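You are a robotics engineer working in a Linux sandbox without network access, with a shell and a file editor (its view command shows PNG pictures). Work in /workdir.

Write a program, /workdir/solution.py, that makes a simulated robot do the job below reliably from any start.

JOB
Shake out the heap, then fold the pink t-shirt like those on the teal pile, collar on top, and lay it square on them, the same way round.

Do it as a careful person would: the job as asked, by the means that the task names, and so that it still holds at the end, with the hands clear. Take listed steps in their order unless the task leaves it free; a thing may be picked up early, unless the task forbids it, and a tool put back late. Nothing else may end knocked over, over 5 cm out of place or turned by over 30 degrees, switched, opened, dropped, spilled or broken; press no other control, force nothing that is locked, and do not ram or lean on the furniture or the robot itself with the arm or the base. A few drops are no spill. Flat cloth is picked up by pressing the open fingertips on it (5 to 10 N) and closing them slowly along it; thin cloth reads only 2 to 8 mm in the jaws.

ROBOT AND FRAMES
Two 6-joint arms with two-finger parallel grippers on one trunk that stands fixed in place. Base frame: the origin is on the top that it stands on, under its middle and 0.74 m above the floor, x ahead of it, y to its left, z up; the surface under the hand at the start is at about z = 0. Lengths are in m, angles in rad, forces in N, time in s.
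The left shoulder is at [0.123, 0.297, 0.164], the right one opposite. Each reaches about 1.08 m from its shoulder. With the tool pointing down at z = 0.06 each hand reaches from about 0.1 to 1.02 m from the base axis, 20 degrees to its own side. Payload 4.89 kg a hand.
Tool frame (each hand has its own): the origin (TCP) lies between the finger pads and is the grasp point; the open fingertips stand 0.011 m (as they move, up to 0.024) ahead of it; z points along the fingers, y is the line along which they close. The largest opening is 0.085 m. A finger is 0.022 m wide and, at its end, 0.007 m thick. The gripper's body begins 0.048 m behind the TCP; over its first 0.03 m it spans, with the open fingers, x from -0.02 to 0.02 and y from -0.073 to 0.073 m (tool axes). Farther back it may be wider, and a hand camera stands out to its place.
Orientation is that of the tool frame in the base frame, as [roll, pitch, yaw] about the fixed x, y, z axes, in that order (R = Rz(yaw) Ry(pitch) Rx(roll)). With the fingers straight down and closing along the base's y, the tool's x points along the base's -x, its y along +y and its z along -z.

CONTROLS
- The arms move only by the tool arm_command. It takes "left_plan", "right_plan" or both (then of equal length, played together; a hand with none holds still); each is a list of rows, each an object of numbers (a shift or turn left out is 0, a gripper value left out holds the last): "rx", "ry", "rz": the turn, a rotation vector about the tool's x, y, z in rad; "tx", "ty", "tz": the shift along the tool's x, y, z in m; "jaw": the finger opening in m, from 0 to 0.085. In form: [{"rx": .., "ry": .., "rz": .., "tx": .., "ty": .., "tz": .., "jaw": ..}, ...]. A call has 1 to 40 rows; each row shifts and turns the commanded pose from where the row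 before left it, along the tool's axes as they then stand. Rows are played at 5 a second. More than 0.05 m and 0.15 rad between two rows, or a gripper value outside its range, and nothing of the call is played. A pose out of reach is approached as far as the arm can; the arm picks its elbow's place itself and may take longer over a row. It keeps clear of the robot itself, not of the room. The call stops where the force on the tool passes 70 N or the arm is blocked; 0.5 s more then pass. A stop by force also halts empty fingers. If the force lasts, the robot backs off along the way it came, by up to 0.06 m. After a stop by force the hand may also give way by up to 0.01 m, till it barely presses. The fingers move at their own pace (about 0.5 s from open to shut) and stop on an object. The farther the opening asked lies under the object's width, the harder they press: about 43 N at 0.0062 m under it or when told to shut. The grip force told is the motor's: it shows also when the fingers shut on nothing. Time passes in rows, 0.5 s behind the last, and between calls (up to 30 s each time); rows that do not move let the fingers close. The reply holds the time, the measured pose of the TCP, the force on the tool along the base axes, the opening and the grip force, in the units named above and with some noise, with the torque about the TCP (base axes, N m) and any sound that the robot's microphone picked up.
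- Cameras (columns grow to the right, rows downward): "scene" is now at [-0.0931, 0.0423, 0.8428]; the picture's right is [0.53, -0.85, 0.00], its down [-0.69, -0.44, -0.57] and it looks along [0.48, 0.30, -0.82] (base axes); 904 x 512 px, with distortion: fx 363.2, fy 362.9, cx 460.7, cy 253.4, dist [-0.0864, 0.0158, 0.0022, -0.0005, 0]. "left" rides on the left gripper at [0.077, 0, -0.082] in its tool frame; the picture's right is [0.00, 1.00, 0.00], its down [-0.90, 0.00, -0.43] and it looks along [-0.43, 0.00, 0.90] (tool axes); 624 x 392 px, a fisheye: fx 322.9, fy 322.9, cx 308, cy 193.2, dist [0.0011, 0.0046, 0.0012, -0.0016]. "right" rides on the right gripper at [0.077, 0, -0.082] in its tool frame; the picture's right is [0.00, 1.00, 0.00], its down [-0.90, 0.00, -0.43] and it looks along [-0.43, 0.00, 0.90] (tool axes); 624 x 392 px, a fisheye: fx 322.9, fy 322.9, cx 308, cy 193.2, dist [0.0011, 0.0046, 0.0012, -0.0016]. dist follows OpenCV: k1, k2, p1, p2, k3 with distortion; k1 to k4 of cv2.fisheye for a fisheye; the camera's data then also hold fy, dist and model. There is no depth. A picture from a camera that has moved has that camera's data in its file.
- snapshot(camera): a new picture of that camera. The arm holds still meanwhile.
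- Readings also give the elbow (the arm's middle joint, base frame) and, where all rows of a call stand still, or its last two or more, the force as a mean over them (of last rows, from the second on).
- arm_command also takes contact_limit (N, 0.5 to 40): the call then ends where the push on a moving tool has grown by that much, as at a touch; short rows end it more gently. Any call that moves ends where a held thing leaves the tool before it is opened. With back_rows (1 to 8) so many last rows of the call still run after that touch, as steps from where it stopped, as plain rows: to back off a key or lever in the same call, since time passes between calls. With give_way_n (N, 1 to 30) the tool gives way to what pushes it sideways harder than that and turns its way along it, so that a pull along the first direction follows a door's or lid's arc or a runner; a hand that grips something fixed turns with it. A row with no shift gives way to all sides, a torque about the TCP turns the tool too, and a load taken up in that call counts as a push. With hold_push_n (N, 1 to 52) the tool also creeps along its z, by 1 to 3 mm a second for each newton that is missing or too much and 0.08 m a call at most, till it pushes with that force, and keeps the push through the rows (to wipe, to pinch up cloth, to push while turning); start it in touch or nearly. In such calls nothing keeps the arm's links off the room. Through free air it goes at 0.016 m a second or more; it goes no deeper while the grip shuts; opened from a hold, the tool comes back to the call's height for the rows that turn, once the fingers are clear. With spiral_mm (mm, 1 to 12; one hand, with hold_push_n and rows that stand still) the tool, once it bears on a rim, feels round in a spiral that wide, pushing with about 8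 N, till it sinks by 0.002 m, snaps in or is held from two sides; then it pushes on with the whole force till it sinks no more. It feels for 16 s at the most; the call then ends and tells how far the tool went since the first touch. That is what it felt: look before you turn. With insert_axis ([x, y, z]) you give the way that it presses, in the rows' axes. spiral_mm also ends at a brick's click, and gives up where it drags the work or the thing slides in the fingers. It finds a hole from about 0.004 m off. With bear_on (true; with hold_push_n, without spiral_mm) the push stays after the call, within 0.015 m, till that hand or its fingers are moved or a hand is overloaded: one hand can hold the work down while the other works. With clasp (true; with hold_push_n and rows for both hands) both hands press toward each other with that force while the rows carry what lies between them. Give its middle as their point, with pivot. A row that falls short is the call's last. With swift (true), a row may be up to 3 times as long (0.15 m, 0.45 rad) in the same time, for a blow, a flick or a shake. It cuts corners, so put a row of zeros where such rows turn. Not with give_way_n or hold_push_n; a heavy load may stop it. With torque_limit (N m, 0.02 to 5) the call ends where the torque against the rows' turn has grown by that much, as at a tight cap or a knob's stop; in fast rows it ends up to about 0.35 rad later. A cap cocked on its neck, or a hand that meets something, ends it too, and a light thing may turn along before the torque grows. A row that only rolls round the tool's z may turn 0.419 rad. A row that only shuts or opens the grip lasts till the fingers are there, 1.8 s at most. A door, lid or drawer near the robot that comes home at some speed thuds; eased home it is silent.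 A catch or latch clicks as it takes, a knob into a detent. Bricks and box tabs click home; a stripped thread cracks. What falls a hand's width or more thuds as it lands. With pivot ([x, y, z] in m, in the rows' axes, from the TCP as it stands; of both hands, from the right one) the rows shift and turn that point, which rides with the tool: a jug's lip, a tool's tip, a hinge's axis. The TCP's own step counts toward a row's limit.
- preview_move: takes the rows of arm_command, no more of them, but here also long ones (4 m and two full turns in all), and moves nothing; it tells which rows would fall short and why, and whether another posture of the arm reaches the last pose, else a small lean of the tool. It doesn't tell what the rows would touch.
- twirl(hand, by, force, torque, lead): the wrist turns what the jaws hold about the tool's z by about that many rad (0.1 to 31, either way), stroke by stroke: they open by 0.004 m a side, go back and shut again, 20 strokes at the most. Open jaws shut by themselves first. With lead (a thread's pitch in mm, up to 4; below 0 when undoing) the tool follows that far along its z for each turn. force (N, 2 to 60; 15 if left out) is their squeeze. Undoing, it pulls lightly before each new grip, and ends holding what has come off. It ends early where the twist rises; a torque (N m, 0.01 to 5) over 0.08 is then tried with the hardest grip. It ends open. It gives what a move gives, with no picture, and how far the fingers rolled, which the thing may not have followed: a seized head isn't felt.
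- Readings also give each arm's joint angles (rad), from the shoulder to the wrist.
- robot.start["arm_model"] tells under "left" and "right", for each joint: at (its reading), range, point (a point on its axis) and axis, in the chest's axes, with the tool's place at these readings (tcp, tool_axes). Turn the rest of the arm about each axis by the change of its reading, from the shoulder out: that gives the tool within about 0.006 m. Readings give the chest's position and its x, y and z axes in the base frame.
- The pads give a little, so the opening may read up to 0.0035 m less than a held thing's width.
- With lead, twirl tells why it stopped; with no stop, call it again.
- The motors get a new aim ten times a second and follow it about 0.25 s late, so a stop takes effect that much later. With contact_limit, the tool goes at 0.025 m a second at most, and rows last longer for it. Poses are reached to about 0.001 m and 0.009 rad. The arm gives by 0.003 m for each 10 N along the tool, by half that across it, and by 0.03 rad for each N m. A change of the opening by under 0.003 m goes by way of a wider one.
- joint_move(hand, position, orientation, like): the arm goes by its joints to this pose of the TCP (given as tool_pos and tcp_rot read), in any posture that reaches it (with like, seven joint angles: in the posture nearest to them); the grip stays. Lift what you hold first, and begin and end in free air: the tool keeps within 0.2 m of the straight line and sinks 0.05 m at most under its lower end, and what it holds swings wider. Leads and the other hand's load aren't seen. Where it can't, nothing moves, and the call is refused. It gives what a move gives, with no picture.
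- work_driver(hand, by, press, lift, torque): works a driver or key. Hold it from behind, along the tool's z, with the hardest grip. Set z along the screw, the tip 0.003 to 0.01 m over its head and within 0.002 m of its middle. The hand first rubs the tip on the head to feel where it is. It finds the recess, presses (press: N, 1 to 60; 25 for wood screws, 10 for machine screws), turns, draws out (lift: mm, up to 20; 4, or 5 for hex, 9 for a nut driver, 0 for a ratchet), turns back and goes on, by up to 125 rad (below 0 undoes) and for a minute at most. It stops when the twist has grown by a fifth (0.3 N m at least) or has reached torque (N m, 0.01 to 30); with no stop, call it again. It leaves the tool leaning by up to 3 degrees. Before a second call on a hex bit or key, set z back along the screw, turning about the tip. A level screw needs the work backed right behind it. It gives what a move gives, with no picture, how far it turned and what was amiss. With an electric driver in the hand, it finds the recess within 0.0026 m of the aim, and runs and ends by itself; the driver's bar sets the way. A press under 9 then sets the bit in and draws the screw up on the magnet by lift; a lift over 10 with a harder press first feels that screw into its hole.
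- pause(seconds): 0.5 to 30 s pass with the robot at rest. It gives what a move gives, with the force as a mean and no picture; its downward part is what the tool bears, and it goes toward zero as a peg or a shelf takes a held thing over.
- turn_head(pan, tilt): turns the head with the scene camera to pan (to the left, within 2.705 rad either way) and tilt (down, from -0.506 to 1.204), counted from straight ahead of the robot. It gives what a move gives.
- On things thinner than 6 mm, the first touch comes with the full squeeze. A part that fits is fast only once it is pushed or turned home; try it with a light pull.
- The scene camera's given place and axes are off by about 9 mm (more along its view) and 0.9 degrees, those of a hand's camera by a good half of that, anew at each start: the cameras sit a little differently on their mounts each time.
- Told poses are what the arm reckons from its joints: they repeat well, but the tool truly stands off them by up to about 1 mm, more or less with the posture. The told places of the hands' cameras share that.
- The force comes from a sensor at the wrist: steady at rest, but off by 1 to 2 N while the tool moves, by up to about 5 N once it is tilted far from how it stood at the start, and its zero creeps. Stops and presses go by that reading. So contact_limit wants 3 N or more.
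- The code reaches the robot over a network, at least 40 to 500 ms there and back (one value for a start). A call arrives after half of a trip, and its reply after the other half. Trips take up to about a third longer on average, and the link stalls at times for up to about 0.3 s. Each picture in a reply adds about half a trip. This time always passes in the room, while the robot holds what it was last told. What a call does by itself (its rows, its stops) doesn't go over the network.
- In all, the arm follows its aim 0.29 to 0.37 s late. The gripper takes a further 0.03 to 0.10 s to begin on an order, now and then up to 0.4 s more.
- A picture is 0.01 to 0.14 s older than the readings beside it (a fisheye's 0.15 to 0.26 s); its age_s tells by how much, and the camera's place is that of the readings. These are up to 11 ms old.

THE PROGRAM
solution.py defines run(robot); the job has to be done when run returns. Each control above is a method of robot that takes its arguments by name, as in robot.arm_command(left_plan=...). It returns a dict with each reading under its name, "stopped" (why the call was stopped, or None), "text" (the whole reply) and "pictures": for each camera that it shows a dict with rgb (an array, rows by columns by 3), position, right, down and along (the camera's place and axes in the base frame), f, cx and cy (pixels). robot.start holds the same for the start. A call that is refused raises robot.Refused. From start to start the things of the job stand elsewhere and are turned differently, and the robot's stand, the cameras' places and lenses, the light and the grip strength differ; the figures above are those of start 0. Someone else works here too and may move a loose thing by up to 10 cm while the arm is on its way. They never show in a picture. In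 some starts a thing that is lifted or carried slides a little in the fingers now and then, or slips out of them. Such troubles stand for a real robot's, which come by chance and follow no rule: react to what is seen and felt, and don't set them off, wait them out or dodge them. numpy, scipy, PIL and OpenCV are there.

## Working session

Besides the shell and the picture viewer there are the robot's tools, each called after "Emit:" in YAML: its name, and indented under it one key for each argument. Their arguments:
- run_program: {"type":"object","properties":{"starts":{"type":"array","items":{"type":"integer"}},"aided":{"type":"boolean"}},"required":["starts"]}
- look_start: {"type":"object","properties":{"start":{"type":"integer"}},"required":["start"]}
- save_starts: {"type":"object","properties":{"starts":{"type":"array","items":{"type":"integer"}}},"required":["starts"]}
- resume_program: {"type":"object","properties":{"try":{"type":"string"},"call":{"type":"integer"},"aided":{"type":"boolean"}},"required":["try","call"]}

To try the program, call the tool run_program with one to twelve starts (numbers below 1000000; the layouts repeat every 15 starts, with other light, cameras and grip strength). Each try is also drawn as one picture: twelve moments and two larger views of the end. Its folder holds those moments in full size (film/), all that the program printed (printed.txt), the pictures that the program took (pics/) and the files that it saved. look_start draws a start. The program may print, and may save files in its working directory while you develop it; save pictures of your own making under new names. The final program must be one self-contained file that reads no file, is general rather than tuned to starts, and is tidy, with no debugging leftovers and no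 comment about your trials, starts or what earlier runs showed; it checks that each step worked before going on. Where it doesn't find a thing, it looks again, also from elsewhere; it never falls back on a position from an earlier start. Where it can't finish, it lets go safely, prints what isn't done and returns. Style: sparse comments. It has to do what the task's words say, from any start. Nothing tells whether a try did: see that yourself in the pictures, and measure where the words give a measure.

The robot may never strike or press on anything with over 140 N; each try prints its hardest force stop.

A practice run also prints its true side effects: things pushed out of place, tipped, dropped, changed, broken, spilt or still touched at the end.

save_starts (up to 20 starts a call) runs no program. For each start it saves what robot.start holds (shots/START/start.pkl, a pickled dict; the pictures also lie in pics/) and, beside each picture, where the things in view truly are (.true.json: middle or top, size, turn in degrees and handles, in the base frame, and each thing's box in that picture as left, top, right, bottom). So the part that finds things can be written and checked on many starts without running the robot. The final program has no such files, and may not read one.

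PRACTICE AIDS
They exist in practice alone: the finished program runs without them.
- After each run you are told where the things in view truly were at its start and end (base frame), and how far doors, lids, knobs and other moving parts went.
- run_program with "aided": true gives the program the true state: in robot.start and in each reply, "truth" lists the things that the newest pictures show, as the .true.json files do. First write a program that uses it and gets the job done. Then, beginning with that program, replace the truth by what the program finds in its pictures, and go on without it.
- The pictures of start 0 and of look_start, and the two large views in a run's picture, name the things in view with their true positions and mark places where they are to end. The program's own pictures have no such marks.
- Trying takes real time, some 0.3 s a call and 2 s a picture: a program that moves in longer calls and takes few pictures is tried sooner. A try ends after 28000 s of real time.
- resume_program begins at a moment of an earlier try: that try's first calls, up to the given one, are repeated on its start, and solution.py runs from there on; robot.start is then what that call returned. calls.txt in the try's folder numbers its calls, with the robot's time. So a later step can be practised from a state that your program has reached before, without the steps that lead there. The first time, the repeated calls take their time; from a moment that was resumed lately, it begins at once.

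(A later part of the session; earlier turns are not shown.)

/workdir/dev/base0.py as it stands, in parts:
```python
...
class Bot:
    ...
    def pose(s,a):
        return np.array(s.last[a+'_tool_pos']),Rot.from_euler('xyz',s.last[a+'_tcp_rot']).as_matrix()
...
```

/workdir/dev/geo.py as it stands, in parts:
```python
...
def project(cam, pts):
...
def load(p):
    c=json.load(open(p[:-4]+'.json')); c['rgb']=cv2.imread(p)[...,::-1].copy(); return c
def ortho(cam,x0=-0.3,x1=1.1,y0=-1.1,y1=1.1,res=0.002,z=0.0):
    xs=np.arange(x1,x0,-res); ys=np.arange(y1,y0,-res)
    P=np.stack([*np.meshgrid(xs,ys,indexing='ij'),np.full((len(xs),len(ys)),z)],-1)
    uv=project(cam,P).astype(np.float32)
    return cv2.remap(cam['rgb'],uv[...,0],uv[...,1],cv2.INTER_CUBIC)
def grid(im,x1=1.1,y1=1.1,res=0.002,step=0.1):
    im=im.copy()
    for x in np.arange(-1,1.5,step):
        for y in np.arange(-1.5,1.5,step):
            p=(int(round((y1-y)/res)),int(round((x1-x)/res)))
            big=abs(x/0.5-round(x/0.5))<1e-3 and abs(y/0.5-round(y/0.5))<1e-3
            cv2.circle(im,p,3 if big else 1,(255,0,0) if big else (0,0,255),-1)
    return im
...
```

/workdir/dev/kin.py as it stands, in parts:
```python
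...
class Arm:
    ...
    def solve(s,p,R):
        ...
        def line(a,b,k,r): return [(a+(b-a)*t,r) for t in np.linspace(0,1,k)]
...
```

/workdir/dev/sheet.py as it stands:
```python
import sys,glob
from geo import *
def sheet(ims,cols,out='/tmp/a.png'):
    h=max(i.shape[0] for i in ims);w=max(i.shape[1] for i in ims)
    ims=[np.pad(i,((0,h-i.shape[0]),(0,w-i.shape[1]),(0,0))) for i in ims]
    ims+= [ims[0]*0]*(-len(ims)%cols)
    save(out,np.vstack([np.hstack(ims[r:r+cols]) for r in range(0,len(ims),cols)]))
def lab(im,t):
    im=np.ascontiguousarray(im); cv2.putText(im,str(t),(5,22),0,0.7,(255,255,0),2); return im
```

Emit:
run_program:
  starts: [0,1,2,3,4,5,7,8,10,11,12,14]
  aided: true

```text
start 0: the program ran to its end; ended at 20 s after 100 calls; force stops 0; side effects: none; picture: runs/013_start0/film.png
truly, at the start (base frame, m): pink t-shirt middle [0.362, 0.413, 0.032], its own corners (two of the hem, then the upper outer ends) [[0.281, 0.382, 0.002], [0.353, 0.416, 0.002], [0.429, 0.326, 0.001], [0.291, 0.474, 0.001]], the middle of its top edge [0.455, 0.404, 0.002], 20% lying open; stick pin leaflet middle [0.574, 0.815, 0.353], turned -90.0 degrees
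truly, at the end (base frame, m): pink t-shirt middle [0.362, 0.413, 0.032], its own corners (two of the hem, then the upper outer ends) [[0.281, 0.382, 0.002], [0.353, 0.416, 0.002], [0.429, 0.326, 0.001], [0.291, 0.474, 0.001]], the middle of its top edge [0.455, 0.404, 0.002], 20% lying open; stick pin leaflet middle [0.574, 0.815, 0.353], turned -90.0 degrees

start 1: the program ran to its end; ended at 15 s after 100 calls; force stops 0; side effects: none; picture: runs/013_start1/film.png
truly, at the start (base frame, m): pink t-shirt middle [0.323, 0.31, 0.032], its own corners (two of the hem, then the upper outer ends) [[0.238, 0.319, 0.002], [0.317, 0.316, 0.001], [0.342, 0.201, 0.001], [0.29, 0.397, 0.001]], the middle of its top edge [0.402, 0.258, 0.002], 21% lying open; stick pin leaflet middle [0.574, 0.815, 0.353], turned -90.0 degrees; charm display leaflet middle [0.574, 0.815, 0.053], turned -90.0 degrees
truly, at the end (base frame, m): pink t-shirt middle [0.323, 0.31, 0.032], its own corners (two of the hem, then the upper outer ends) [[0.238, 0.319, 0.002], [0.317, 0.316, 0.001], [0.342, 0.201, 0.001], [0.29, 0.397, 0.001]], the middle of its top edge [0.402, 0.258, 0.002], 21% lying open; stick pin leaflet middle [0.574, 0.815, 0.353], turned -90.0 degrees; charm display leaflet middle [0.574, 0.815, 0.053], turned -90.0 degrees

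start 2: the program ran to its end; ended at 29 s after 100 calls; force stops 0; side effects: none; picture: runs/013_start2/film.png
truly, at the start (base frame, m): pink t-shirt middle [0.298, 0.306, 0.032], its own corners (two of the hem, then the upper outer ends) [[0.212, 0.295, 0.002], [0.29, 0.311, 0.001], [0.342, 0.205, 0.001], [0.244, 0.383, 0.001]], the middle of its top edge [0.387, 0.275, 0.002], 20% lying open; stick pin leaflet middle [0.524, 0.765, 0.353], turned -90.0 degrees
truly, at the end (base frame, m): pink t-shirt middle [0.298, 0.306, 0.032], its own corners (two of the hem, then the upper outer ends) [[0.212, 0.295, 0.002], [0.29, 0.311, 0.001], [0.342, 0.205, 0.001], [0.244, 0.383, 0.001]], the middle of its top edge [0.387, 0.275, 0.002], 20% lying open; stick pin leaflet middle [0.524, 0.765, 0.353], turned -90.0 degrees

start 3: the program ran to its end; ended at 25 s after 100 calls; force stops 0; side effects: none; picture: runs/013_start3/film.png
truly, at the start (base frame, m): pink t-shirt middle [0.377, 0.464, 0.032], its own corners (two of the hem, then the upper outer ends) [[0.291, 0.455, 0.002], [0.37, 0.468, 0.002], [0.418, 0.361, 0.001], [0.326, 0.541, 0.001]], the middle of its top edge [0.465, 0.429, 0.002], 20% lying open; stick pin leaflet middle [0.573, 0.865, 0.353], turned -90.0 degrees; charm display leaflet middle [0.573, 0.865, 0.053], turned -90.0 degrees
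truly, at the end (base frame, m): pink t-shirt middle [0.377, 0.464, 0.032], its own corners (two of the hem, then the upper outer ends) [[0.291, 0.455, 0.002], [0.37, 0.468, 0.002], [0.418, 0.361, 0.001], [0.326, 0.541, 0.001]], the middle of its top edge [0.465, 0.429, 0.002], 20% lying open; stick pin leaflet middle [0.573, 0.865, 0.353], turned -90.0 degrees; charm display leaflet middle [0.573, 0.865, 0.053], turned -90.0 degrees

start 4: the program ran to its end; ended at 31 s after 100 calls; force stops 0; side effects: none; picture: runs/013_start4/film.png
truly, at the start (base frame, m): pink t-shirt middle [0.382, 0.395, 0.032], its own corners (two of the hem, then the upper outer ends) [[0.298, 0.376, 0.002], [0.374, 0.398, 0.002], [0.435, 0.298, 0.001], [0.322, 0.466, 0.001]], the middle of its top edge [0.473, 0.371, 0.002], 21% lying open; stick pin leaflet middle [0.574, 0.815, 0.353], turned -90.0 degrees
truly, at the end (base frame, m): pink t-shirt middle [0.382, 0.395, 0.032], its own corners (two of the hem, then the upper outer ends) [[0.298, 0.376, 0.002], [0.374, 0.398, 0.002], [0.435, 0.298, 0.001], [0.322, 0.466, 0.001]], the middle of its top edge [0.473, 0.371, 0.002], 21% lying open; stick pin leaflet middle [0.574, 0.815, 0.353], turned -90.0 degrees

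start 5: the program ran to its end; ended at 17 s after 100 calls; force stops 0; side effects: none; picture: runs/013_start5/film.png
truly, at the start (base frame, m): pink t-shirt middle [0.279, 0.415, 0.032], its own corners (two of the hem, then the upper outer ends) [[0.193, 0.41, 0.002], [0.271, 0.42, 0.001], [0.316, 0.311, 0.001], [0.23, 0.495, 0.001]], the middle of its top edge [0.365, 0.378, 0.002], 21% lying open; stick pin leaflet middle [0.474, 0.815, 0.353], turned -90.0 degrees
truly, at the end (base frame, m): pink t-shirt middle [0.279, 0.415, 0.032], its own corners (two of the hem, then the upper outer ends) [[0.193, 0.41, 0.002], [0.271, 0.42, 0.001], [0.316, 0.311, 0.001], [0.23, 0.495, 0.001]], the middle of its top edge [0.365, 0.378, 0.002], 21% lying open; stick pin leaflet middle [0.474, 0.815, 0.353], turned -90.0 degrees

start 7: the program ran to its end; ended at 15 s after 100 calls; force stops 0; side effects: none; picture: runs/013_start7/film.png
truly, at the start (base frame, m): pink t-shirt middle [0.505, -0.511, 0.032], its own corners (two of the hem, then the upper outer ends) [[0.572, -0.456, 0.002], [0.514, -0.51, 0.002], [0.415, -0.447, 0.001], [0.59, -0.548, 0.001]], the middle of its top edge [0.413, -0.529, 0.002], 21% lying open; folded teal t-shirt middle [0.337, -0.007, 0.031], turned 131.0 degrees; folded teal t-shirt middle [0.329, -0.013, 0.01], turned 128.0 degrees
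truly, at the end (base frame, m): pink t-shirt middle [0.505, -0.511, 0.032], its own corners (two of the hem, then the upper outer ends) [[0.572, -0.456, 0.002], [0.514, -0.51, 0.002], [0.415, -0.447, 0.001], [0.59, -0.548, 0.001]], the middle of its top edge [0.413, -0.529, 0.002], 21% lying open; folded teal t-shirt middle [0.337, -0.007, 0.031], turned 131.0 degrees; folded teal t-shirt middle [0.329, -0.013, 0.01], turned 128.0 degrees

start 8: the program ran to its end; ended at 38 s after 100 calls; force stops 0; side effects: none; picture: runs/013_start8/film.png
truly, at the start (base frame, m): pink t-shirt middle [0.309, 0.282, 0.032], its own corners (two of the hem, then the upper outer ends) [[0.223, 0.278, 0.002], [0.302, 0.287, 0.001], [0.344, 0.178, 0.001], [0.262, 0.363, 0.001]], the middle of its top edge [0.394, 0.243, 0.002], 21% lying open; stick pin leaflet middle [0.524, 0.765, 0.353], turned -90.0 degrees; charm display leaflet middle [0.524, 0.765, 0.053], turned -90.0 degrees
truly, at the end (base frame, m): pink t-shirt middle [0.309, 0.282, 0.032], its own corners (two of the hem, then the upper outer ends) [[0.223, 0.278, 0.002], [0.302, 0.287, 0.001], [0.344, 0.178, 0.001], [0.262, 0.363, 0.001]], the middle of its top edge [0.394, 0.243, 0.002], 21% lying open; stick pin leaflet middle [0.524, 0.765, 0.353], turned -90.0 degrees; charm display leaflet middle [0.524, 0.765, 0.053], turned -90.0 degrees

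start 10: the program ran to its end; ended at 22 s after 100 calls; force stops 0; side effects: none; picture: runs/013_start10/film.png
truly, at the start (base frame, m): pink t-shirt middle [0.313, 0.381, 0.032], its own corners (two of the hem, then the upper outer ends) [[0.226, 0.382, 0.002], [0.305, 0.387, 0.001], [0.341, 0.275, 0.001], [0.27, 0.464, 0.001]], the middle of its top edge [0.396, 0.337, 0.002], 20% lying open; stick pin leaflet middle [0.524, 0.765, 0.353], turned -90.0 degrees; charm display leaflet middle [0.524, 0.765, 0.053], turned -90.0 degrees
truly, at the end (base frame, m): pink t-shirt middle [0.313, 0.381, 0.032], its own corners (two of the hem, then the upper outer ends) [[0.226, 0.382, 0.002], [0.305, 0.387, 0.001], [0.341, 0.275, 0.001], [0.27, 0.464, 0.001]], the middle of its top edge [0.396, 0.337, 0.002], 20% lying open; stick pin leaflet middle [0.524, 0.765, 0.353], turned -90.0 degrees; charm display leaflet middle [0.524, 0.765, 0.053], turned -90.0 degrees

start 11: the program ran to its end; ended at 16 s after 100 calls; force stops 0; side effects: none; picture: runs/013_start11/film.png
truly, at the start (base frame, m): pink t-shirt middle [0.587, -0.486, 0.032], its own corners (two of the hem, then the upper outer ends) [[0.661, -0.441, 0.002], [0.596, -0.486, 0.002], [0.506, -0.41, 0.001], [0.667, -0.534, 0.001]], the middle of its top edge [0.493, -0.492, 0.002], 21% lying open; folded teal t-shirt middle [0.263, 0.037, 0.031], turned 105.0 degrees; folded teal t-shirt middle [0.259, 0.029, 0.01], turned 102.0 degrees; stick pin leaflet middle [0.666, -0.982, 0.353], turned 135.0 degrees
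truly, at the end (base frame, m): pink t-shirt middle [0.587, -0.486, 0.032], its own corners (two of the hem, then the upper outer ends) [[0.661, -0.441, 0.002], [0.596, -0.486, 0.002], [0.506, -0.41, 0.001], [0.667, -0.534, 0.001]], the middle of its top edge [0.493, -0.492, 0.002], 21% lying open; folded teal t-shirt middle [0.263, 0.037, 0.031], turned 105.0 degrees; folded teal t-shirt middle [0.259, 0.029, 0.01], turned 102.0 degrees; stick pin leaflet middle [0.666, -0.982, 0.353], turned 135.0 degrees

start 12: the program ran to its end; ended at 18 s after 100 calls; force stops 0; side effects: none; picture: runs/013_start12/film.png
truly, at the start (base frame, m): pink t-shirt middle [0.459, -0.504, 0.032], its own corners (two of the hem, then the upper outer ends) [[0.526, -0.45, 0.002], [0.468, -0.504, 0.002], [0.369, -0.441, 0.001], [0.544, -0.541, 0.001]], the middle of its top edge [0.367, -0.523, 0.002], 20% lying open; folded teal t-shirt middle [0.274, 0.032, 0.031], turned 148.0 degrees; folded teal t-shirt middle [0.275, 0.016, 0.01], turned 145.0 degrees
truly, at the end (base frame, m): pink t-shirt middle [0.459, -0.504, 0.032], its own corners (two of the hem, then the upper outer ends) [[0.526, -0.45, 0.002], [0.468, -0.504, 0.002], [0.369, -0.441, 0.001], [0.544, -0.541, 0.001]], the middle of its top edge [0.367, -0.523, 0.002], 20% lying open; folded teal t-shirt middle [0.274, 0.032, 0.031], turned 148.0 degrees; folded teal t-shirt middle [0.275, 0.016, 0.01], turned 145.0 degrees

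start 14: the program ran to its end; ended at 17 s after 100 calls; force stops 0; side effects: none; picture: runs/013_start14/film.png
truly, at the start (base frame, m): pink t-shirt middle [0.519, -0.528, 0.032], its own corners (two of the hem, then the upper outer ends) [[0.583, -0.471, 0.002], [0.527, -0.527, 0.002], [0.426, -0.468, 0.001], [0.606, -0.562, 0.001]], the middle of its top edge [0.427, -0.551, 0.002], 21% lying open; stick pin leaflet middle [0.666, -0.982, 0.353], turned 135.0 degrees; folded teal t-shirt middle [0.267, 0.057, 0.031], turned 121.0 degrees; folded teal t-shirt middle [0.259, 0.051, 0.01], turned 119.0 degrees
truly, at the end (base frame, m): pink t-shirt middle [0.519, -0.528, 0.032], its own corners (two of the hem, then the upper outer ends) [[0.583, -0.471, 0.002], [0.527, -0.527, 0.002], [0.426, -0.468, 0.001], [0.606, -0.562, 0.001]], the middle of its top edge [0.427, -0.551, 0.002], 21% lying open; stick pin leaflet middle [0.666, -0.982, 0.353], turned 135.0 degrees; folded teal t-shirt middle [0.267, 0.057, 0.031], turned 121.0 degrees; folded teal t-shirt middle [0.259, 0.051, 0.01], turned 119.0 degrees
```

```bash
cd /workdir/dev; cut -c1-900 ../runs/013_start0/log.txt | tail -9; ls ../runs/013_start0/pics | head -40; cat ../runs/013_start0/pics/002_scene.json | head -c 900
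```

```text
[]
[10] snap scene t=10.5 real=14 stop=None pics=['scene'] l:[0.447, 0.468, 0.262] F[0.2, 0.0, -0.2] g0.0853 r:[0.466, 0.09, 0.328] F[0.2, 0.2, -0.3] g0.0853
   truth {'centre': [0.362, 0.413, 0.032], 'top_z': 0.108, 'own_corners': [[0.281, 0.382, 0.002], [0.353, 0.416, 0.002], [0.429, 0.326, 0.001], [0.291, 0.474, 0.001]], 'lies_open': 0.2, 'neck': [0.455, 0.404, 0.002]}
0.22906255722045898 {'stopped': None, 'text': 'left hand would fall short: row 26, 27, 28, 29, 30 (row 26: the arm would meet the other arm; short by 0.011 m and 0.035 rad; another posture of the arm reaches the last pose)', 'left hand would fall short': 'row 26, 27, 28, 29, 30 (row 26: the arm would meet the other arm; short by 0.011 m and 0.035 rad; another posture of the arm reaches the last pose)', 'truth': [{'name': 'pink t-shirt', 'centre': [0.362, 0.413, 0.032], 'corners': [[0.26, 0.394, 0.011], [0.435, 0.311, 0.012], [0.474, 0.416, 0.006], [0.271, 0.493, 0.004]], 'top_z': 0.108, 'own_corners': [[0.281, 0.382, 0.002], [0.353, 0.416, 0.002], [0.429, 0.326, 0.001], [0.291, 0.474, 0.001]], 'lies_open': 0.2, 'neck': [0.455, 0.404, 0.002]}, {'name': 'stick pin leaflet', 'centre': [0.574, 0.815, 0.353], 'size': [0.42, 0.193, 0.265], 'yaw': -90.0, 'tilt': 0, 'foot_top_z': [0.22, 0.485]}]
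0.16011905670166016 {'stopped': None, 'text': 'every row is in reach', 'every row is in reach': '', 'truth': [{'name': 'pink t-shirt', 'centre': [0.362, 0.413, 0.032], 'corners': [[0.26, 0.394, 0.011], [0.435, 0.311, 0.012], [0.474, 0.416, 0.006], [0.271, 0.493, 0.004]], 'top_z': 0.108, 'own_corners': [[0.281, 0.382, 0.002], [0.353, 0.416, 0.002], [0.429, 0.326, 0.001], [0.291, 0.474, 0.001]], 'lies_open': 0.2, 'neck': [0.455, 0.404, 0.002]}, {'name': 'stick pin leaflet', 'centre': [0.574, 0.815, 0.353], 'size': [0.42, 0.193, 0.265], 'yaw': -90.0, 'tilt': 0, 'foot_top_z': [0.22, 0.485]}], 'pictures': {}}
0.21338391304016113 {'stopped': None, 'text': 'every row is in reach', 'every row is in reach': '', 'truth': [{'name': 'pink t-shirt', 'centre': [0.362, 0.413, 0.032], 'corners': [[0.26, 0.394, 0.011], [0.435, 0.311, 0.012], [0.474, 0.416, 0.006], [0.271, 0.493, 0.004]], 'top_z': 0.108, 'own_corners': [[0.281, 0.382, 0.002], [0.353, 0.416, 0.002], [0.429, 0.326, 0.001], [0.291, 0.474, 0.001]], 'lies_open': 0.2, 'neck': [0.455, 0.404, 0.002]}, {'name': 'stick pin leaflet', 'centre': [0.574, 0.815, 0.353], 'size': [0.42, 0.193, 0.265], 'yaw': -90.0, 'tilt': 0, 'foot_top_z': [0.22, 0.485]}], 'pictures': {}}
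0.3767430782318115 {'stopped': None, 'text': 'left hand would fall short: row 19, 20, 21, 22, 23, 24, 25, 26, 27, 28, 29, 30 (row 19: the arm would meet the other arm; short by 0.014 m and 0.035 rad; no clear posture reaches the last pose from here; it does with the tool turned by [0.227, -0.105, 0.052] rad about the base axes)', 'left hand would fall short': 'row 19, 20, 21, 22, 23, 24, 25, 26, 27, 28, 29, 30 (row 19: the arm would meet the other arm; short by 0.014 m and 0.035 rad; no clear posture reaches the last pose from here; it does with the tool turned by [0.227, -0.105, 0.052] rad about the base axes)', 'truth': [{'name': 'pink t-shirt', 'centre': [0.362, 0.413, 0.032], 'corners': [[0.26, 0.394, 0.011], [0.435, 0.311, 0.012], [0.474, 0.416, 0.006], [0.271, 0.493, 0.004]], 'top_z': 0.108, 'own_corners': [[0.281, 0.382, 0.002], [0.353, 0.416, 0.002], [0.429, 0.326, 0.001], [0.291
0.29680442810058594 {'stopped': None, 'text': "left hand would fall short: row 16, 17, 18, 19, 20, 21, 22, 23, 24, 25, 26, 27, 28, 29, 30 (row 16: the arm would meet the robot's body; short by 0.016 m and 0.035 rad; no clear posture reaches the last pose from here; it does with the tool turned by [0.227, 0.0, -0.14] rad about the base axes)", 'left hand would fall short': "row 16, 17, 18, 19, 20, 21, 22, 23, 24, 25, 26, 27, 28, 29, 30 (row 16: the arm would meet the robot's body; short by 0.016 m and 0.035 rad; no clear posture reaches the last pose from here; it does with the tool turned by [0.227, 0.0, -0.14] rad about the base axes)", 'truth': [{'name': 'pink t-shirt', 'centre': [0.362, 0.413, 0.032], 'corners': [[0.26, 0.394, 0.011], [0.435, 0.311, 0.012], [0.474, 0.416, 0.006], [0.271, 0.493, 0.004]], 'top_z': 0.108, 'own_corners': [[0.281, 0.382, 0.002], [0.353, 0.416, 0.002], [0.4
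0.1793816089630127 {'stopped': None, 'text': 'every row is in reach', 'every row is in reach': '', 'truth': [{'name': 'pink t-shirt', 'centre': [0.362, 0.413, 0.032], 'corners': [[0.26, 0.394, 0.011], [0.435, 0.311, 0.012], [0.474, 0.416, 0.006], [0.271, 0.493, 0.004]], 'top_z': 0.108, 'own_corners': [[0.281, 0.382, 0.002], [0.353, 0.416, 0.002], [0.429, 0.326, 0.001], [0.291, 0.474, 0.001]], 'lies_open': 0.2, 'neck': [0.455, 0.404, 0.002]}, {'name': 'stick pin leaflet', 'centre': [0.574, 0.815, 0.353], 'size': [0.42, 0.193, 0.265], 'yaw': -90.0, 'tilt': 0, 'foot_top_z': [0.22, 0.485]}], 'pictures': {}}
000_left.json
000_left.png
000_right.json
000_right.png
000_scene.json
000_scene.png
002_scene.json
002_scene.png
004_scene.json
004_scene.png
006_scene.json
006_scene.png
008_scene.json
008_scene.png
010_scene.json
010_scene.png
{"position": [-0.1887, -0.0626, 0.8327], "right": [-0.9091, 0.4166, 0.0], "down": [0.3715, 0.8105, -0.4529], "along": [-0.1887, -0.4117, -0.8916], "f": 363.2, "cx": 460.7, "cy": 253.4, "fy": 362.9, "dist": [-0.0864, 0.0158, 0.0022, -0.0005, 0], "model": "radial", "age_s": 0.02}
```

```bash
cd /workdir/dev; cat > cal.py <<'E'
from kin import *
import pickle,glob,re,collections
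s=pickle.load(open('../shots/6/start.pkl','rb'))
SIDES=('left','right')
A={a:Arm(s['arm_model'][a],np.array(s['chest position'])) for a in SIDES}
names=['base']*3+['sh']*2+['up']*4+['elb']*3+['fore']*5+['w1']*3+['w2']*2+['grip']*4+['kn']*2+['tcp','cam']
cases=[]
for f in glob.glob('../runs/013_*/prev.pkl'):
    for poses,text in pickle.load(open(f,'rb')):
        fails=[(int(m[2]),m[1],m[3],m[0]) for m in re.finditer(r'(left|right) hand would fall short.*?\(row (\d+): ([^;]*);[^;)]*',text)]
        S={a:A[a].solve(np.array([p[0] for p in poses[a]]),np.array([p[1] for p in poses[a]])) for a in SIDES}
        cases.append((S,min(fails) if fails else None,poses))
if __name__=='__main__':
    print(collections.Counter(c[1][2] if c[1] else None for c in cases))
    def cl(c1,c2,r): return np.linalg.norm(c1[:,None]-c2[None],axis=-1)-r[:,None]-r[None]
    rows=collections.defaultdict(list)
    for S,f,_ in cases:
        if not f or f[0]<2: continue
        k=f[0]-1; a=f[1]; r=S[a][3]; c=S[a][2][k]
        if 'other arm' in f[2]:
            M=cl(S['left'][2][k],S['right'][2][k],r); i,j=np.unravel_index(M.argmin(),M.shape); rows['arm',*sorted((names[i],names[j]))].append(M.min())
        else:
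            M=cl(c[17:],c[:9],np.r_[r[17:]]) if 0 else np.linalg.norm(c[17:,None]-c[None,:12],axis=-1)-r[17:,None]-r[None,:12]
            i,j=np.unravel_index(M.argmin(),M.shape)
            M2=np.linalg.norm(c[24:,None]-c[None,12:18],axis=-1)-r[24:,None]-r[None,12:18]
            post=np.hypot(c[:,0],c[:,1])-r; ip=post.argmin()
            best=min((M.min(),names[17+i],names[j]),(post.min()-0.03,'post',names[ip]),(M2.min(),'hand','fore'))
            rows[f[2],best[1],best[2]].append(best[0])
    for k,v in sorted(rows.items()): print(k,len(v),np.round(np.percentile(v,[0,25,50,75,100]),3))
E
python3 cal.py
```

```text
Counter({None: 501, "the arm would meet the robot's body": 285, 'the arm would meet the other arm': 208, "the arm can't take that pose from this posture": 63, 'joint 3 at its end (1 is at the shoulder)': 14, 'joint 6 at its end (1 is at the shoulder)': 8, 'joint 1 at its end (1 is at the shoulder)': 1})
('arm', 'cam', 'cam') 1 [-0.026 -0.026 -0.026 -0.026 -0.026]
('arm', 'cam', 'elb') 4 [-0.025 -0.023 -0.018 -0.015 -0.014]
('arm', 'cam', 'grip') 45 [-0.056 -0.041 -0.029 -0.019 -0.006]
('arm', 'cam', 'kn') 8 [-0.03  -0.024 -0.016 -0.012 -0.001]
('arm', 'cam', 'w2') 1 [-0.013 -0.013 -0.013 -0.013 -0.013]
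('arm', 'elb', 'grip') 2 [-0.004  0.     0.005  0.01   0.015]
('arm', 'elb', 'kn') 2 [-0.009 -0.007 -0.005 -0.003 -0.001]
('arm', 'elb', 'tcp') 2 [-0.019 -0.014 -0.009 -0.003  0.002]
('arm', 'grip', 'grip') 56 [-0.048 -0.024 -0.019 -0.014  0.002]
('arm', 'grip', 'kn') 35 [-0.053 -0.038 -0.031 -0.021  0.004]
('arm', 'grip', 'tcp') 2 [-0.027 -0.023 -0.02  -0.016 -0.013]
('arm', 'grip', 'up') 2 [-0.01  -0.007 -0.004 -0.     0.003]
('arm', 'grip', 'w1') 17 [-0.023 -0.017 -0.014 -0.006  0.002]
('arm', 'grip', 'w2') 17 [-0.026 -0.019 -0.016 -0.01  -0.009]
('arm', 'kn', 'kn') 3 [-0.041 -0.041 -0.04  -0.04  -0.039]
('arm', 'kn', 'tcp') 2 [-0.036 -0.03  -0.024 -0.017 -0.011]
('arm', 'kn', 'up') 1 [0.032 0.032 0.032 0.032 0.032]
('arm', 'kn', 'w1') 1 [0.005 0.005 0.005 0.005 0.005]
('arm', 'tcp', 'tcp') 1 [-0.012 -0.012 -0.012 -0.012 -0.012]
('arm', 'tcp', 'up') 1 [-0.021 -0.021 -0.021 -0.021 -0.021]
('arm', 'w1', 'w2') 5 [-0.018 -0.015 -0.013 -0.009 -0.009]
('joint 1 at its end (1 is at the shoulder)', 'tcp', 'sh') 1 [0.04 0.04 0.04 0.04 0.04]
('joint 3 at its end (1 is at the shoulder)', 'hand', 'fore') 8 [0.054 0.08  0.101 0.117 0.135]
('joint 3 at its end (1 is at the shoulder)', 'post', 'elb') 6 [0.043 0.063 0.078 0.081 0.103]
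('joint 6 at its end (1 is at the shoulder)', 'hand', 'fore') 5 [0.076 0.086 0.092 0.096 0.102]
('joint 6 at its end (1 is at the shoulder)', 'post', 'cam') 2 [0.051 0.053 0.056 0.059 0.061]
('joint 6 at its end (1 is at the shoulder)', 'post', 'elb') 1 [0.099 0.099 0.099 0.099 0.099]
("the arm can't take that pose from this posture", 'cam', 'sh') 3 [0.008 0.028 0.048 0.053 0.059]
("the arm can't take that pose from this posture", 'hand', 'fore') 6 [0.059 0.094 0.111 0.129 0.134]
("the arm can't take that pose from this posture", 'kn', 'sh') 1 [0.013 0.013 0.013 0.013 0.013]
("the arm can't take that pose from this posture", 'post', 'elb') 27 [-0.09  -0.065  0.005  0.031  0.103]
("the arm can't take that pose from this posture", 'post', 'tcp') 1 [0.119 0.119 0.119 0.119 0.119]
("the arm can't take that pose from this posture", 'tcp', 'base') 2 [0.07  0.071 0.073 0.074 0.075]
("the arm can't take that pose from this posture", 'tcp', 'sh') 18 [0.    0.032 0.052 0.079 0.11 ]
("the arm can't take that pose from this posture", 'tcp', 'up') 5 [0.028 0.049 0.053 0.07  0.092]
("the arm would meet the robot's body", 'cam', 'base') 1 [0.027 0.027 0.027 0.027 0.027]
("the arm would meet the robot's body", 'cam', 'sh') 20 [-0.012 -0.007 -0.006 -0.002  0.01 ]
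("the arm would meet the robot's body", 'kn', 'sh') 30 [0.004 0.016 0.025 0.029 0.04 ]
("the arm would meet the robot's body", 'post', 'cam') 7 [-0.045 -0.027 -0.021 -0.019 -0.007]
("the arm would meet the robot's body", 'post', 'elb') 110 [-0.085 -0.063 -0.045 -0.032  0.03 ]
("the arm would meet the robot's body", 'post', 'grip') 33 [-0.07  -0.057 -0.044 -0.029  0.002]
("the arm would meet the robot's body", 'post', 'kn') 18 [-0.049 -0.039 -0.032 -0.022 -0.001]
("the arm would meet the robot's body", 'post', 'tcp') 1 [-0.022 -0.022 -0.022 -0.022 -0.022]
("the arm would meet the robot's body", 'post', 'w1') 6 [-0.055 -0.047 -0.038 -0.033 -0.015]
("the arm would meet the robot's body", 'post', 'w2') 4 [-0.07  -0.063 -0.054 -0.044 -0.034]
("the arm would meet the robot's body", 'tcp', 'base') 1 [0.039 0.039 0.039 0.039 0.039]
("the arm would meet the robot's body", 'tcp', 'sh') 45 [-0.008  0.002  0.012  0.025  0.04 ]
("the arm would meet the robot's body", 'tcp', 'up') 1 [0.016 0.016 0.016 0.016 0.016]
("the arm would meet the robot's body", 'w2', 'sh') 4 [0.001 0.004 0.006 0.008 0.01 ]
("the arm would meet the robot's body", 'w2', 'up') 3 [0.013 0.019 0.024 0.025 0.026]
```

```bash
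cd /workdir/dev; cat > t.py <<'E'
from cal import *
import cv2
free=[]
for S,f,_ in cases:
    k=30 if not f else f[0]-1
    for a in SIDES:
        c=S[a][2][:k]; r=S[a][3]
        if k: free.append(np.c_[c.reshape(-1,3),np.tile(r,k)])
free=np.vstack(free); free=free[(np.abs(free[:,1])<0.2)&(free[:,0]<0.2)]
print(len(free))
im=np.full((500,400,3),255,np.uint8)
for x,y,z,r in free:
    if abs(y)<r: cv2.circle(im,(int((x+0.5)*500),int(480-z*500)),int(np.sqrt(r*r-y*y)*500),(200,220,200),-1)
for S,f,_ in cases:
    if f and 'body' in f[2] and f[0]>1:
        c=S[f[1]][2][f[0]-1]; r=S[f[1]][3]; d=np.hypot(c[:,0]+0.03,c[:,1])-r; i=d.argmin()
        if d[i]<0.05: cv2.circle(im,(int((c[i,0]+0.5)*500),int(480-c[i,2]*500)),2,(0,0,255),-1)
cv2.line(im,(250,0),(250,500),(255,0,0))
ims=[im]
for z0 in (0.1,0.3,0.55):
    im=np.full((500,400,3),255,np.uint8)
    for x,y,z,r in free:
        if abs(z-z0)<r: cv2.circle(im,(int(x*1000+250),int(250-y*1000)),int(np.sqrt(r*r-(z-z0)**2)*1000),(200,220,200),-1)
    cv2.circle(im,(250,250),3,(255,0,0),-1); ims.append(im)
cv2.imwrite('/tmp/a.png',np.hstack(ims))
E
python3 t.py
```

```text
78730
```

View /tmp/a.png

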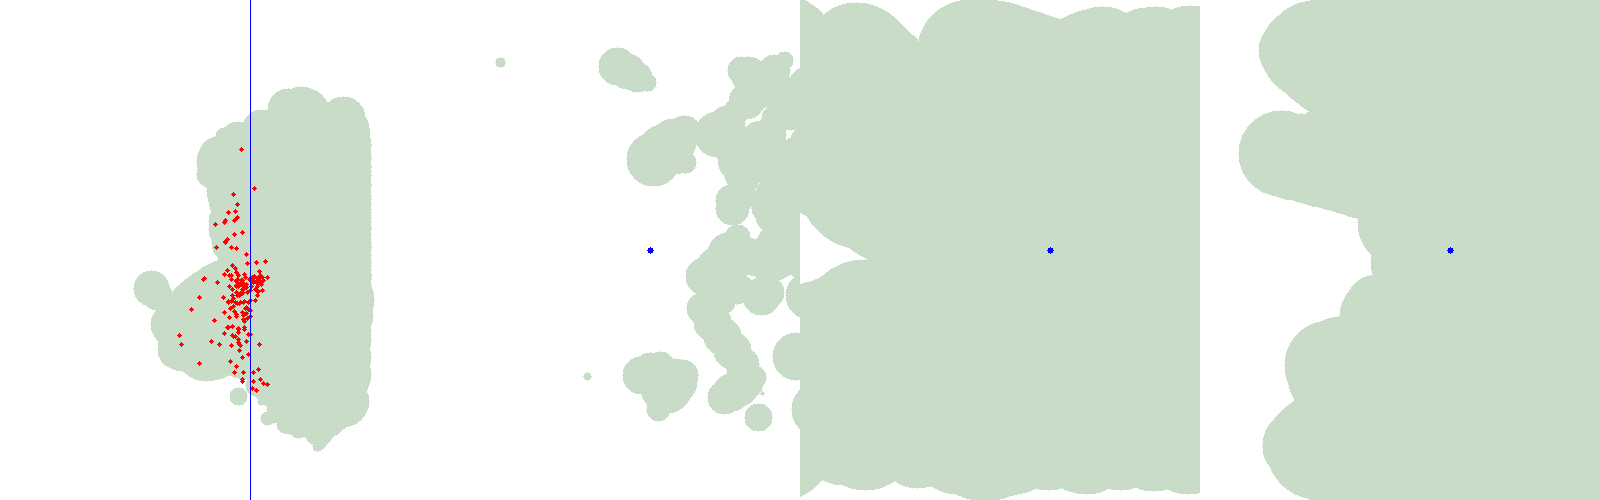

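```bash
cd /workdir/dev; cat > t.py <<'E'
from sheet import *
ims=[]
for p in ['../runs/011_start6/pics/119_left.png','../runs/011_start6/pics/120_right.png','../runs/012_start6/pics/135_left.png','../runs/013_start0/pics/006_scene.png']:
    c=load(p); im=c['rgb'].copy()
    for x,col in ((0,(255,0,0)),(-0.08,(0,255,0)),(-0.16,(0,0,255))):
        for z in np.arange(0,0.85,0.05):
            u=project(c,[x,0,z]); cv2.circle(im,(int(u[0]),int(u[1])),2,col,-1)
    ims.append(cv2.resize(im,(900,int(im.shape[0]*900/im.shape[1]))))
sheet(ims,2)
E
python3 t.py
```

```text
(no output)
```

View /tmp/a.png

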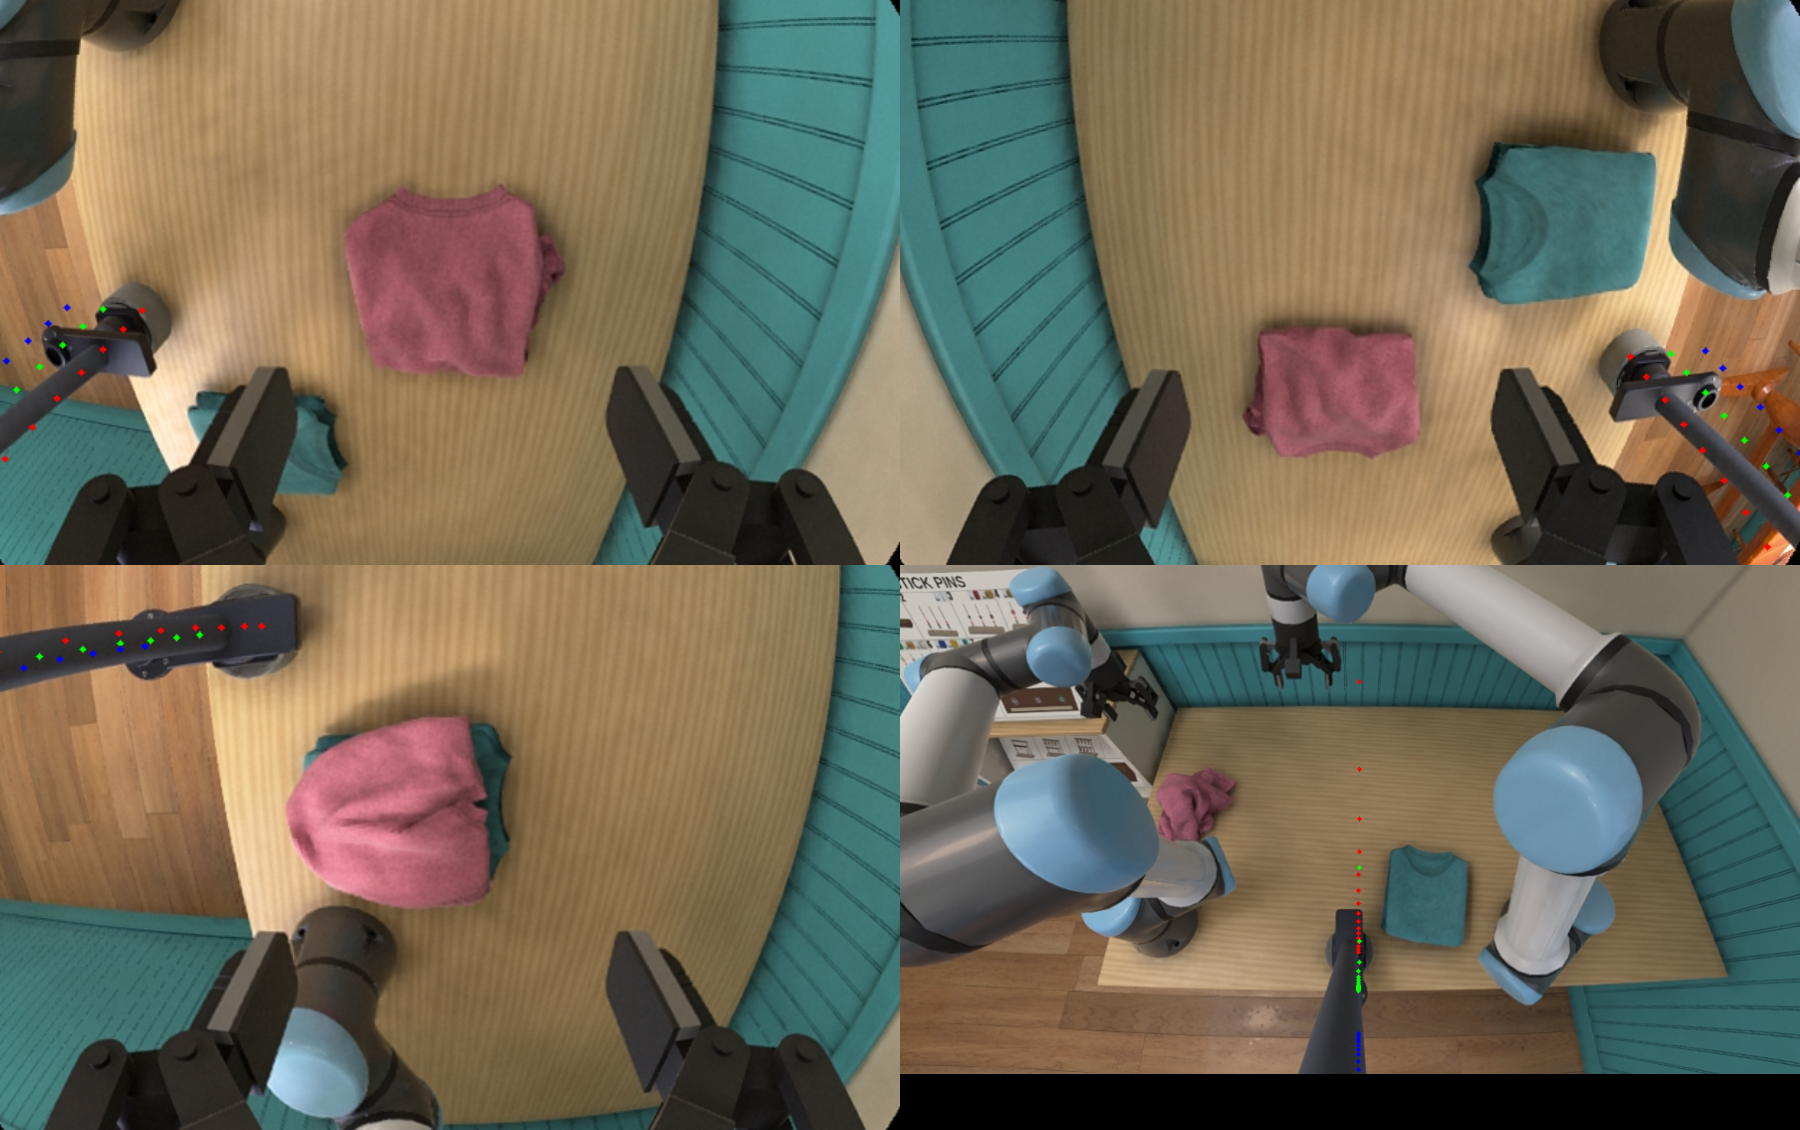

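```bash
mkdir -p /workdir/dev/src; cd /workdir/dev/src; cat > p0_head.py <<'E'
"""Shakes out a pink t-shirt, folds it and lays it on the teal pile.

A hand's state is (x, y, z, yaw, tilt, roll): the point between its fingertips, the heading that its
camera looks toward, a lean about the closing line and a lean across it. Index 0 is left, 1 is right.
"""
import itertools
from collections import namedtuple

import cv2
import numpy as np
from scipy import ndimage, optimize
from scipy.spatial.transform import Rotation

SIDES = ("left", "right")
UP = np.array([0.0, 0.0, 1.0])
TIP = 0.02


class Trouble(Exception):
    pass


def unit(v):
    return v / (np.linalg.norm(v, axis=-1, keepdims=True) + 1e-12)


def dot(a, b):
    return np.sum(a * b, axis=-1)


def wrap(angle):
    return (angle + np.pi) % (2 * np.pi) - np.pi


def heading(v):
    return np.arctan2(v[..., 1], v[..., 0])


def toward(angle):
    return np.stack([np.cos(angle), np.sin(angle)], -1)


def place(pose, points):
    """Points given as (along, to the left) of a pose (x, y, heading), in the base frame."""
    points = np.asarray(points, float)
    return pose[:2] + points[..., :1] * toward(pose[2]) + points[..., 1:] * toward(pose[2] + np.pi / 2)


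def local(pose, points):
    d = np.asarray(points, float) - pose[:2]
    return np.stack([d @ toward(pose[2]), d @ toward(pose[2] + np.pi / 2)], -1)


def box(along, across, n=5):
    return np.stack(np.meshgrid(np.linspace(*along, n), np.linspace(*across, n)), -1).reshape(-1, 2)


E
cat > p1_arm.py <<'E'
# ---------------------------------------------------------------- arms

def tool_pose(state):
    angles = state[..., 3:].reshape(-1, 3) * [1, -1, 1]
    axes = Rotation.from_euler("ZYX", angles).as_matrix().reshape(state.shape[:-1] + (3, 3)) * [-1, 1, -1]
    return state[..., :3] - TIP * axes[..., 2], axes


def gaps(a, ra, b, rb):
    squares = dot(a, a)[..., None] + dot(b, b)[..., None, :] - 2 * a @ np.swapaxes(b, -1, -2)
    return np.sqrt(np.maximum(squares, 1e-9)) - ra[..., None] - rb[..., None, :]


class Arm:
    """Inverse kinematics of one arm, and its shape as a chain of balls."""
    RADII = np.repeat([0.065, 0.068, 0.052, 0.066, 0.056, 0.045, 0.046, 0.03, 0.02, 0.024],
                      [3, 2, 4, 2, 1, 5, 9, 2, 2, 1])
    ROOT, ELBOW, WRIST, HAND, FINGERS = 5, 12, 17, 24, slice(28, 30)

    def __init__(self, model, chest):
        points, tcp = np.array(model["point"]) + chest, np.array(model["tcp"]) + chest
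        across, wrist = np.array(model["axis"][1]), np.array(model["axis"][5])
        self.base = points[0]
        self.side = np.sign(self.base[1])
        self.shoulder = abs((points[1] - points[0]) @ across)
        self.offset = abs((points[5] - points[0]) @ across)
        self.upper = np.linalg.norm(np.cross(points[3] - points[1], across))
        self.fore = np.linalg.norm(np.cross(points[4] - points[3], across))
        self.link = abs((points[6] - points[5]) @ wrist)
        self.hand = np.linalg.norm(np.cross(tcp - points[5], wrist))
        self.limits = np.array(model["range"])[[0, 1, 3, 4, 5, 6]] + [0.1, -0.1]
        self.limits[4] = 0.4, np.pi - 0.4

    def solve(self, state):
        """Joint angles, how far the wrist lies outside its reach (two ways), and the balls' centres."""
        tcp, axes = tool_pose(state)
        x, y, z = axes[..., 0], axes[..., 1], axes[..., 2]
        wrist = tcp - self.hand * z
        d = wrist - self.base
        radius = np.hypot(d[..., 0], d[..., 1])
        swing = heading(d) + self.side * np.arcsin(np.minimum(self.offset / radius, 1))
        ahead = np.stack([np.cos(swing), np.sin(swing), 0 * swing], -1)
        inward = -self.side * np.cross(UP, ahead)
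        link = unit(np.cross(z, np.cross(UP, ahead)))
        knuckle = wrist - self.link * link
        out, up = dot(knuckle - self.base, ahead), knuckle[..., 2] - self.base[2]
        reach = np.hypot(out, up)
        bend = np.arccos(np.clip((reach ** 2 - self.upper ** 2 - self.fore ** 2) / (2 * self.upper * self.fore), -1, 1))
        lift = np.arctan2(out, up) - np.arctan2(self.fore * np.sin(bend), self.upper + self.fore * np.cos(bend))
        joints = np.stack([-self.side * swing, lift, bend, lift + bend + np.arctan2(link[..., 2], dot(link, ahead)),
                           np.arccos(np.clip(dot(z, inward), -1, 1)),
                           self.side * np.arctan2(dot(np.cross(link, x), z), -dot(link, x))], -1)
        base = self.base + 0 * ahead
        elbow = base + self.upper * (ahead * np.sin(lift)[..., None] + UP * np.cos(lift)[..., None])
        fore_end = knuckle - self.offset * inward

        def chain(a, b, n):
            return [a + (b - a) * t for t in np.linspace(0, 1, n)]

        balls = (chain(base - 0.12 * UP, base + 0.02 * UP, 3) + [base + 0.07 * inward, base + 0.155 * inward]
                 + chain(base + self.shoulder * inward, elbow + self.shoulder * inward, 6)[1:-1]
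                 + [elbow + k * inward for k in (0.155, 0.08, 0.015)] + chain(elbow, fore_end, 7)[1:-1]
                 + chain(fore_end - 0.02 * inward, knuckle, 3) + [knuckle - 0.03 * link, wrist]
                 + chain(wrist - 0.02 * z, tcp - 0.09 * z, 4) + [tcp - 0.05 * z + k * y for k in (0.04, -0.04)]
                 + [tcp + k * y for k in (0.018, -0.018)] + [tcp + 0.08 * x - 0.088 * z])
        beyond = np.stack([reach - (self.upper + self.fore - 0.025), self.offset + 0.05 - radius], -1)
        return joints, beyond, np.stack(balls, -2)


E
cd ..; cat > t.py <<'E'
exec(open('src/p0_head.py').read()+open('src/p1_arm.py').read())
from sheet import *
import pickle
ims=[]
for s in (0,1,2,3,4,5,7,8,10,11,12,14):
    st=pickle.load(open(f'../shots/{s}/start.pkl','rb'))
    acc=None
    for p in sorted(glob.glob(f'../runs/013_start{s}/pics/*scene.png')):
        o=ortho(load(p),x0=-0.9,x1=1.1,y0=-1.2,y1=1.1,res=0.005).astype(float)
        w=(o.sum(2)>0)[...,None]
        acc=(o,w*1.0) if acc is None else (acc[0]+o*w,acc[1]+w)
    ims.append(lab(grid((acc[0]/np.maximum(acc[1],1)).astype(np.uint8),1.1,1.1,0.005),s))
sheet(ims,4)
E
python3 t.py
```

```text
(no output)
```

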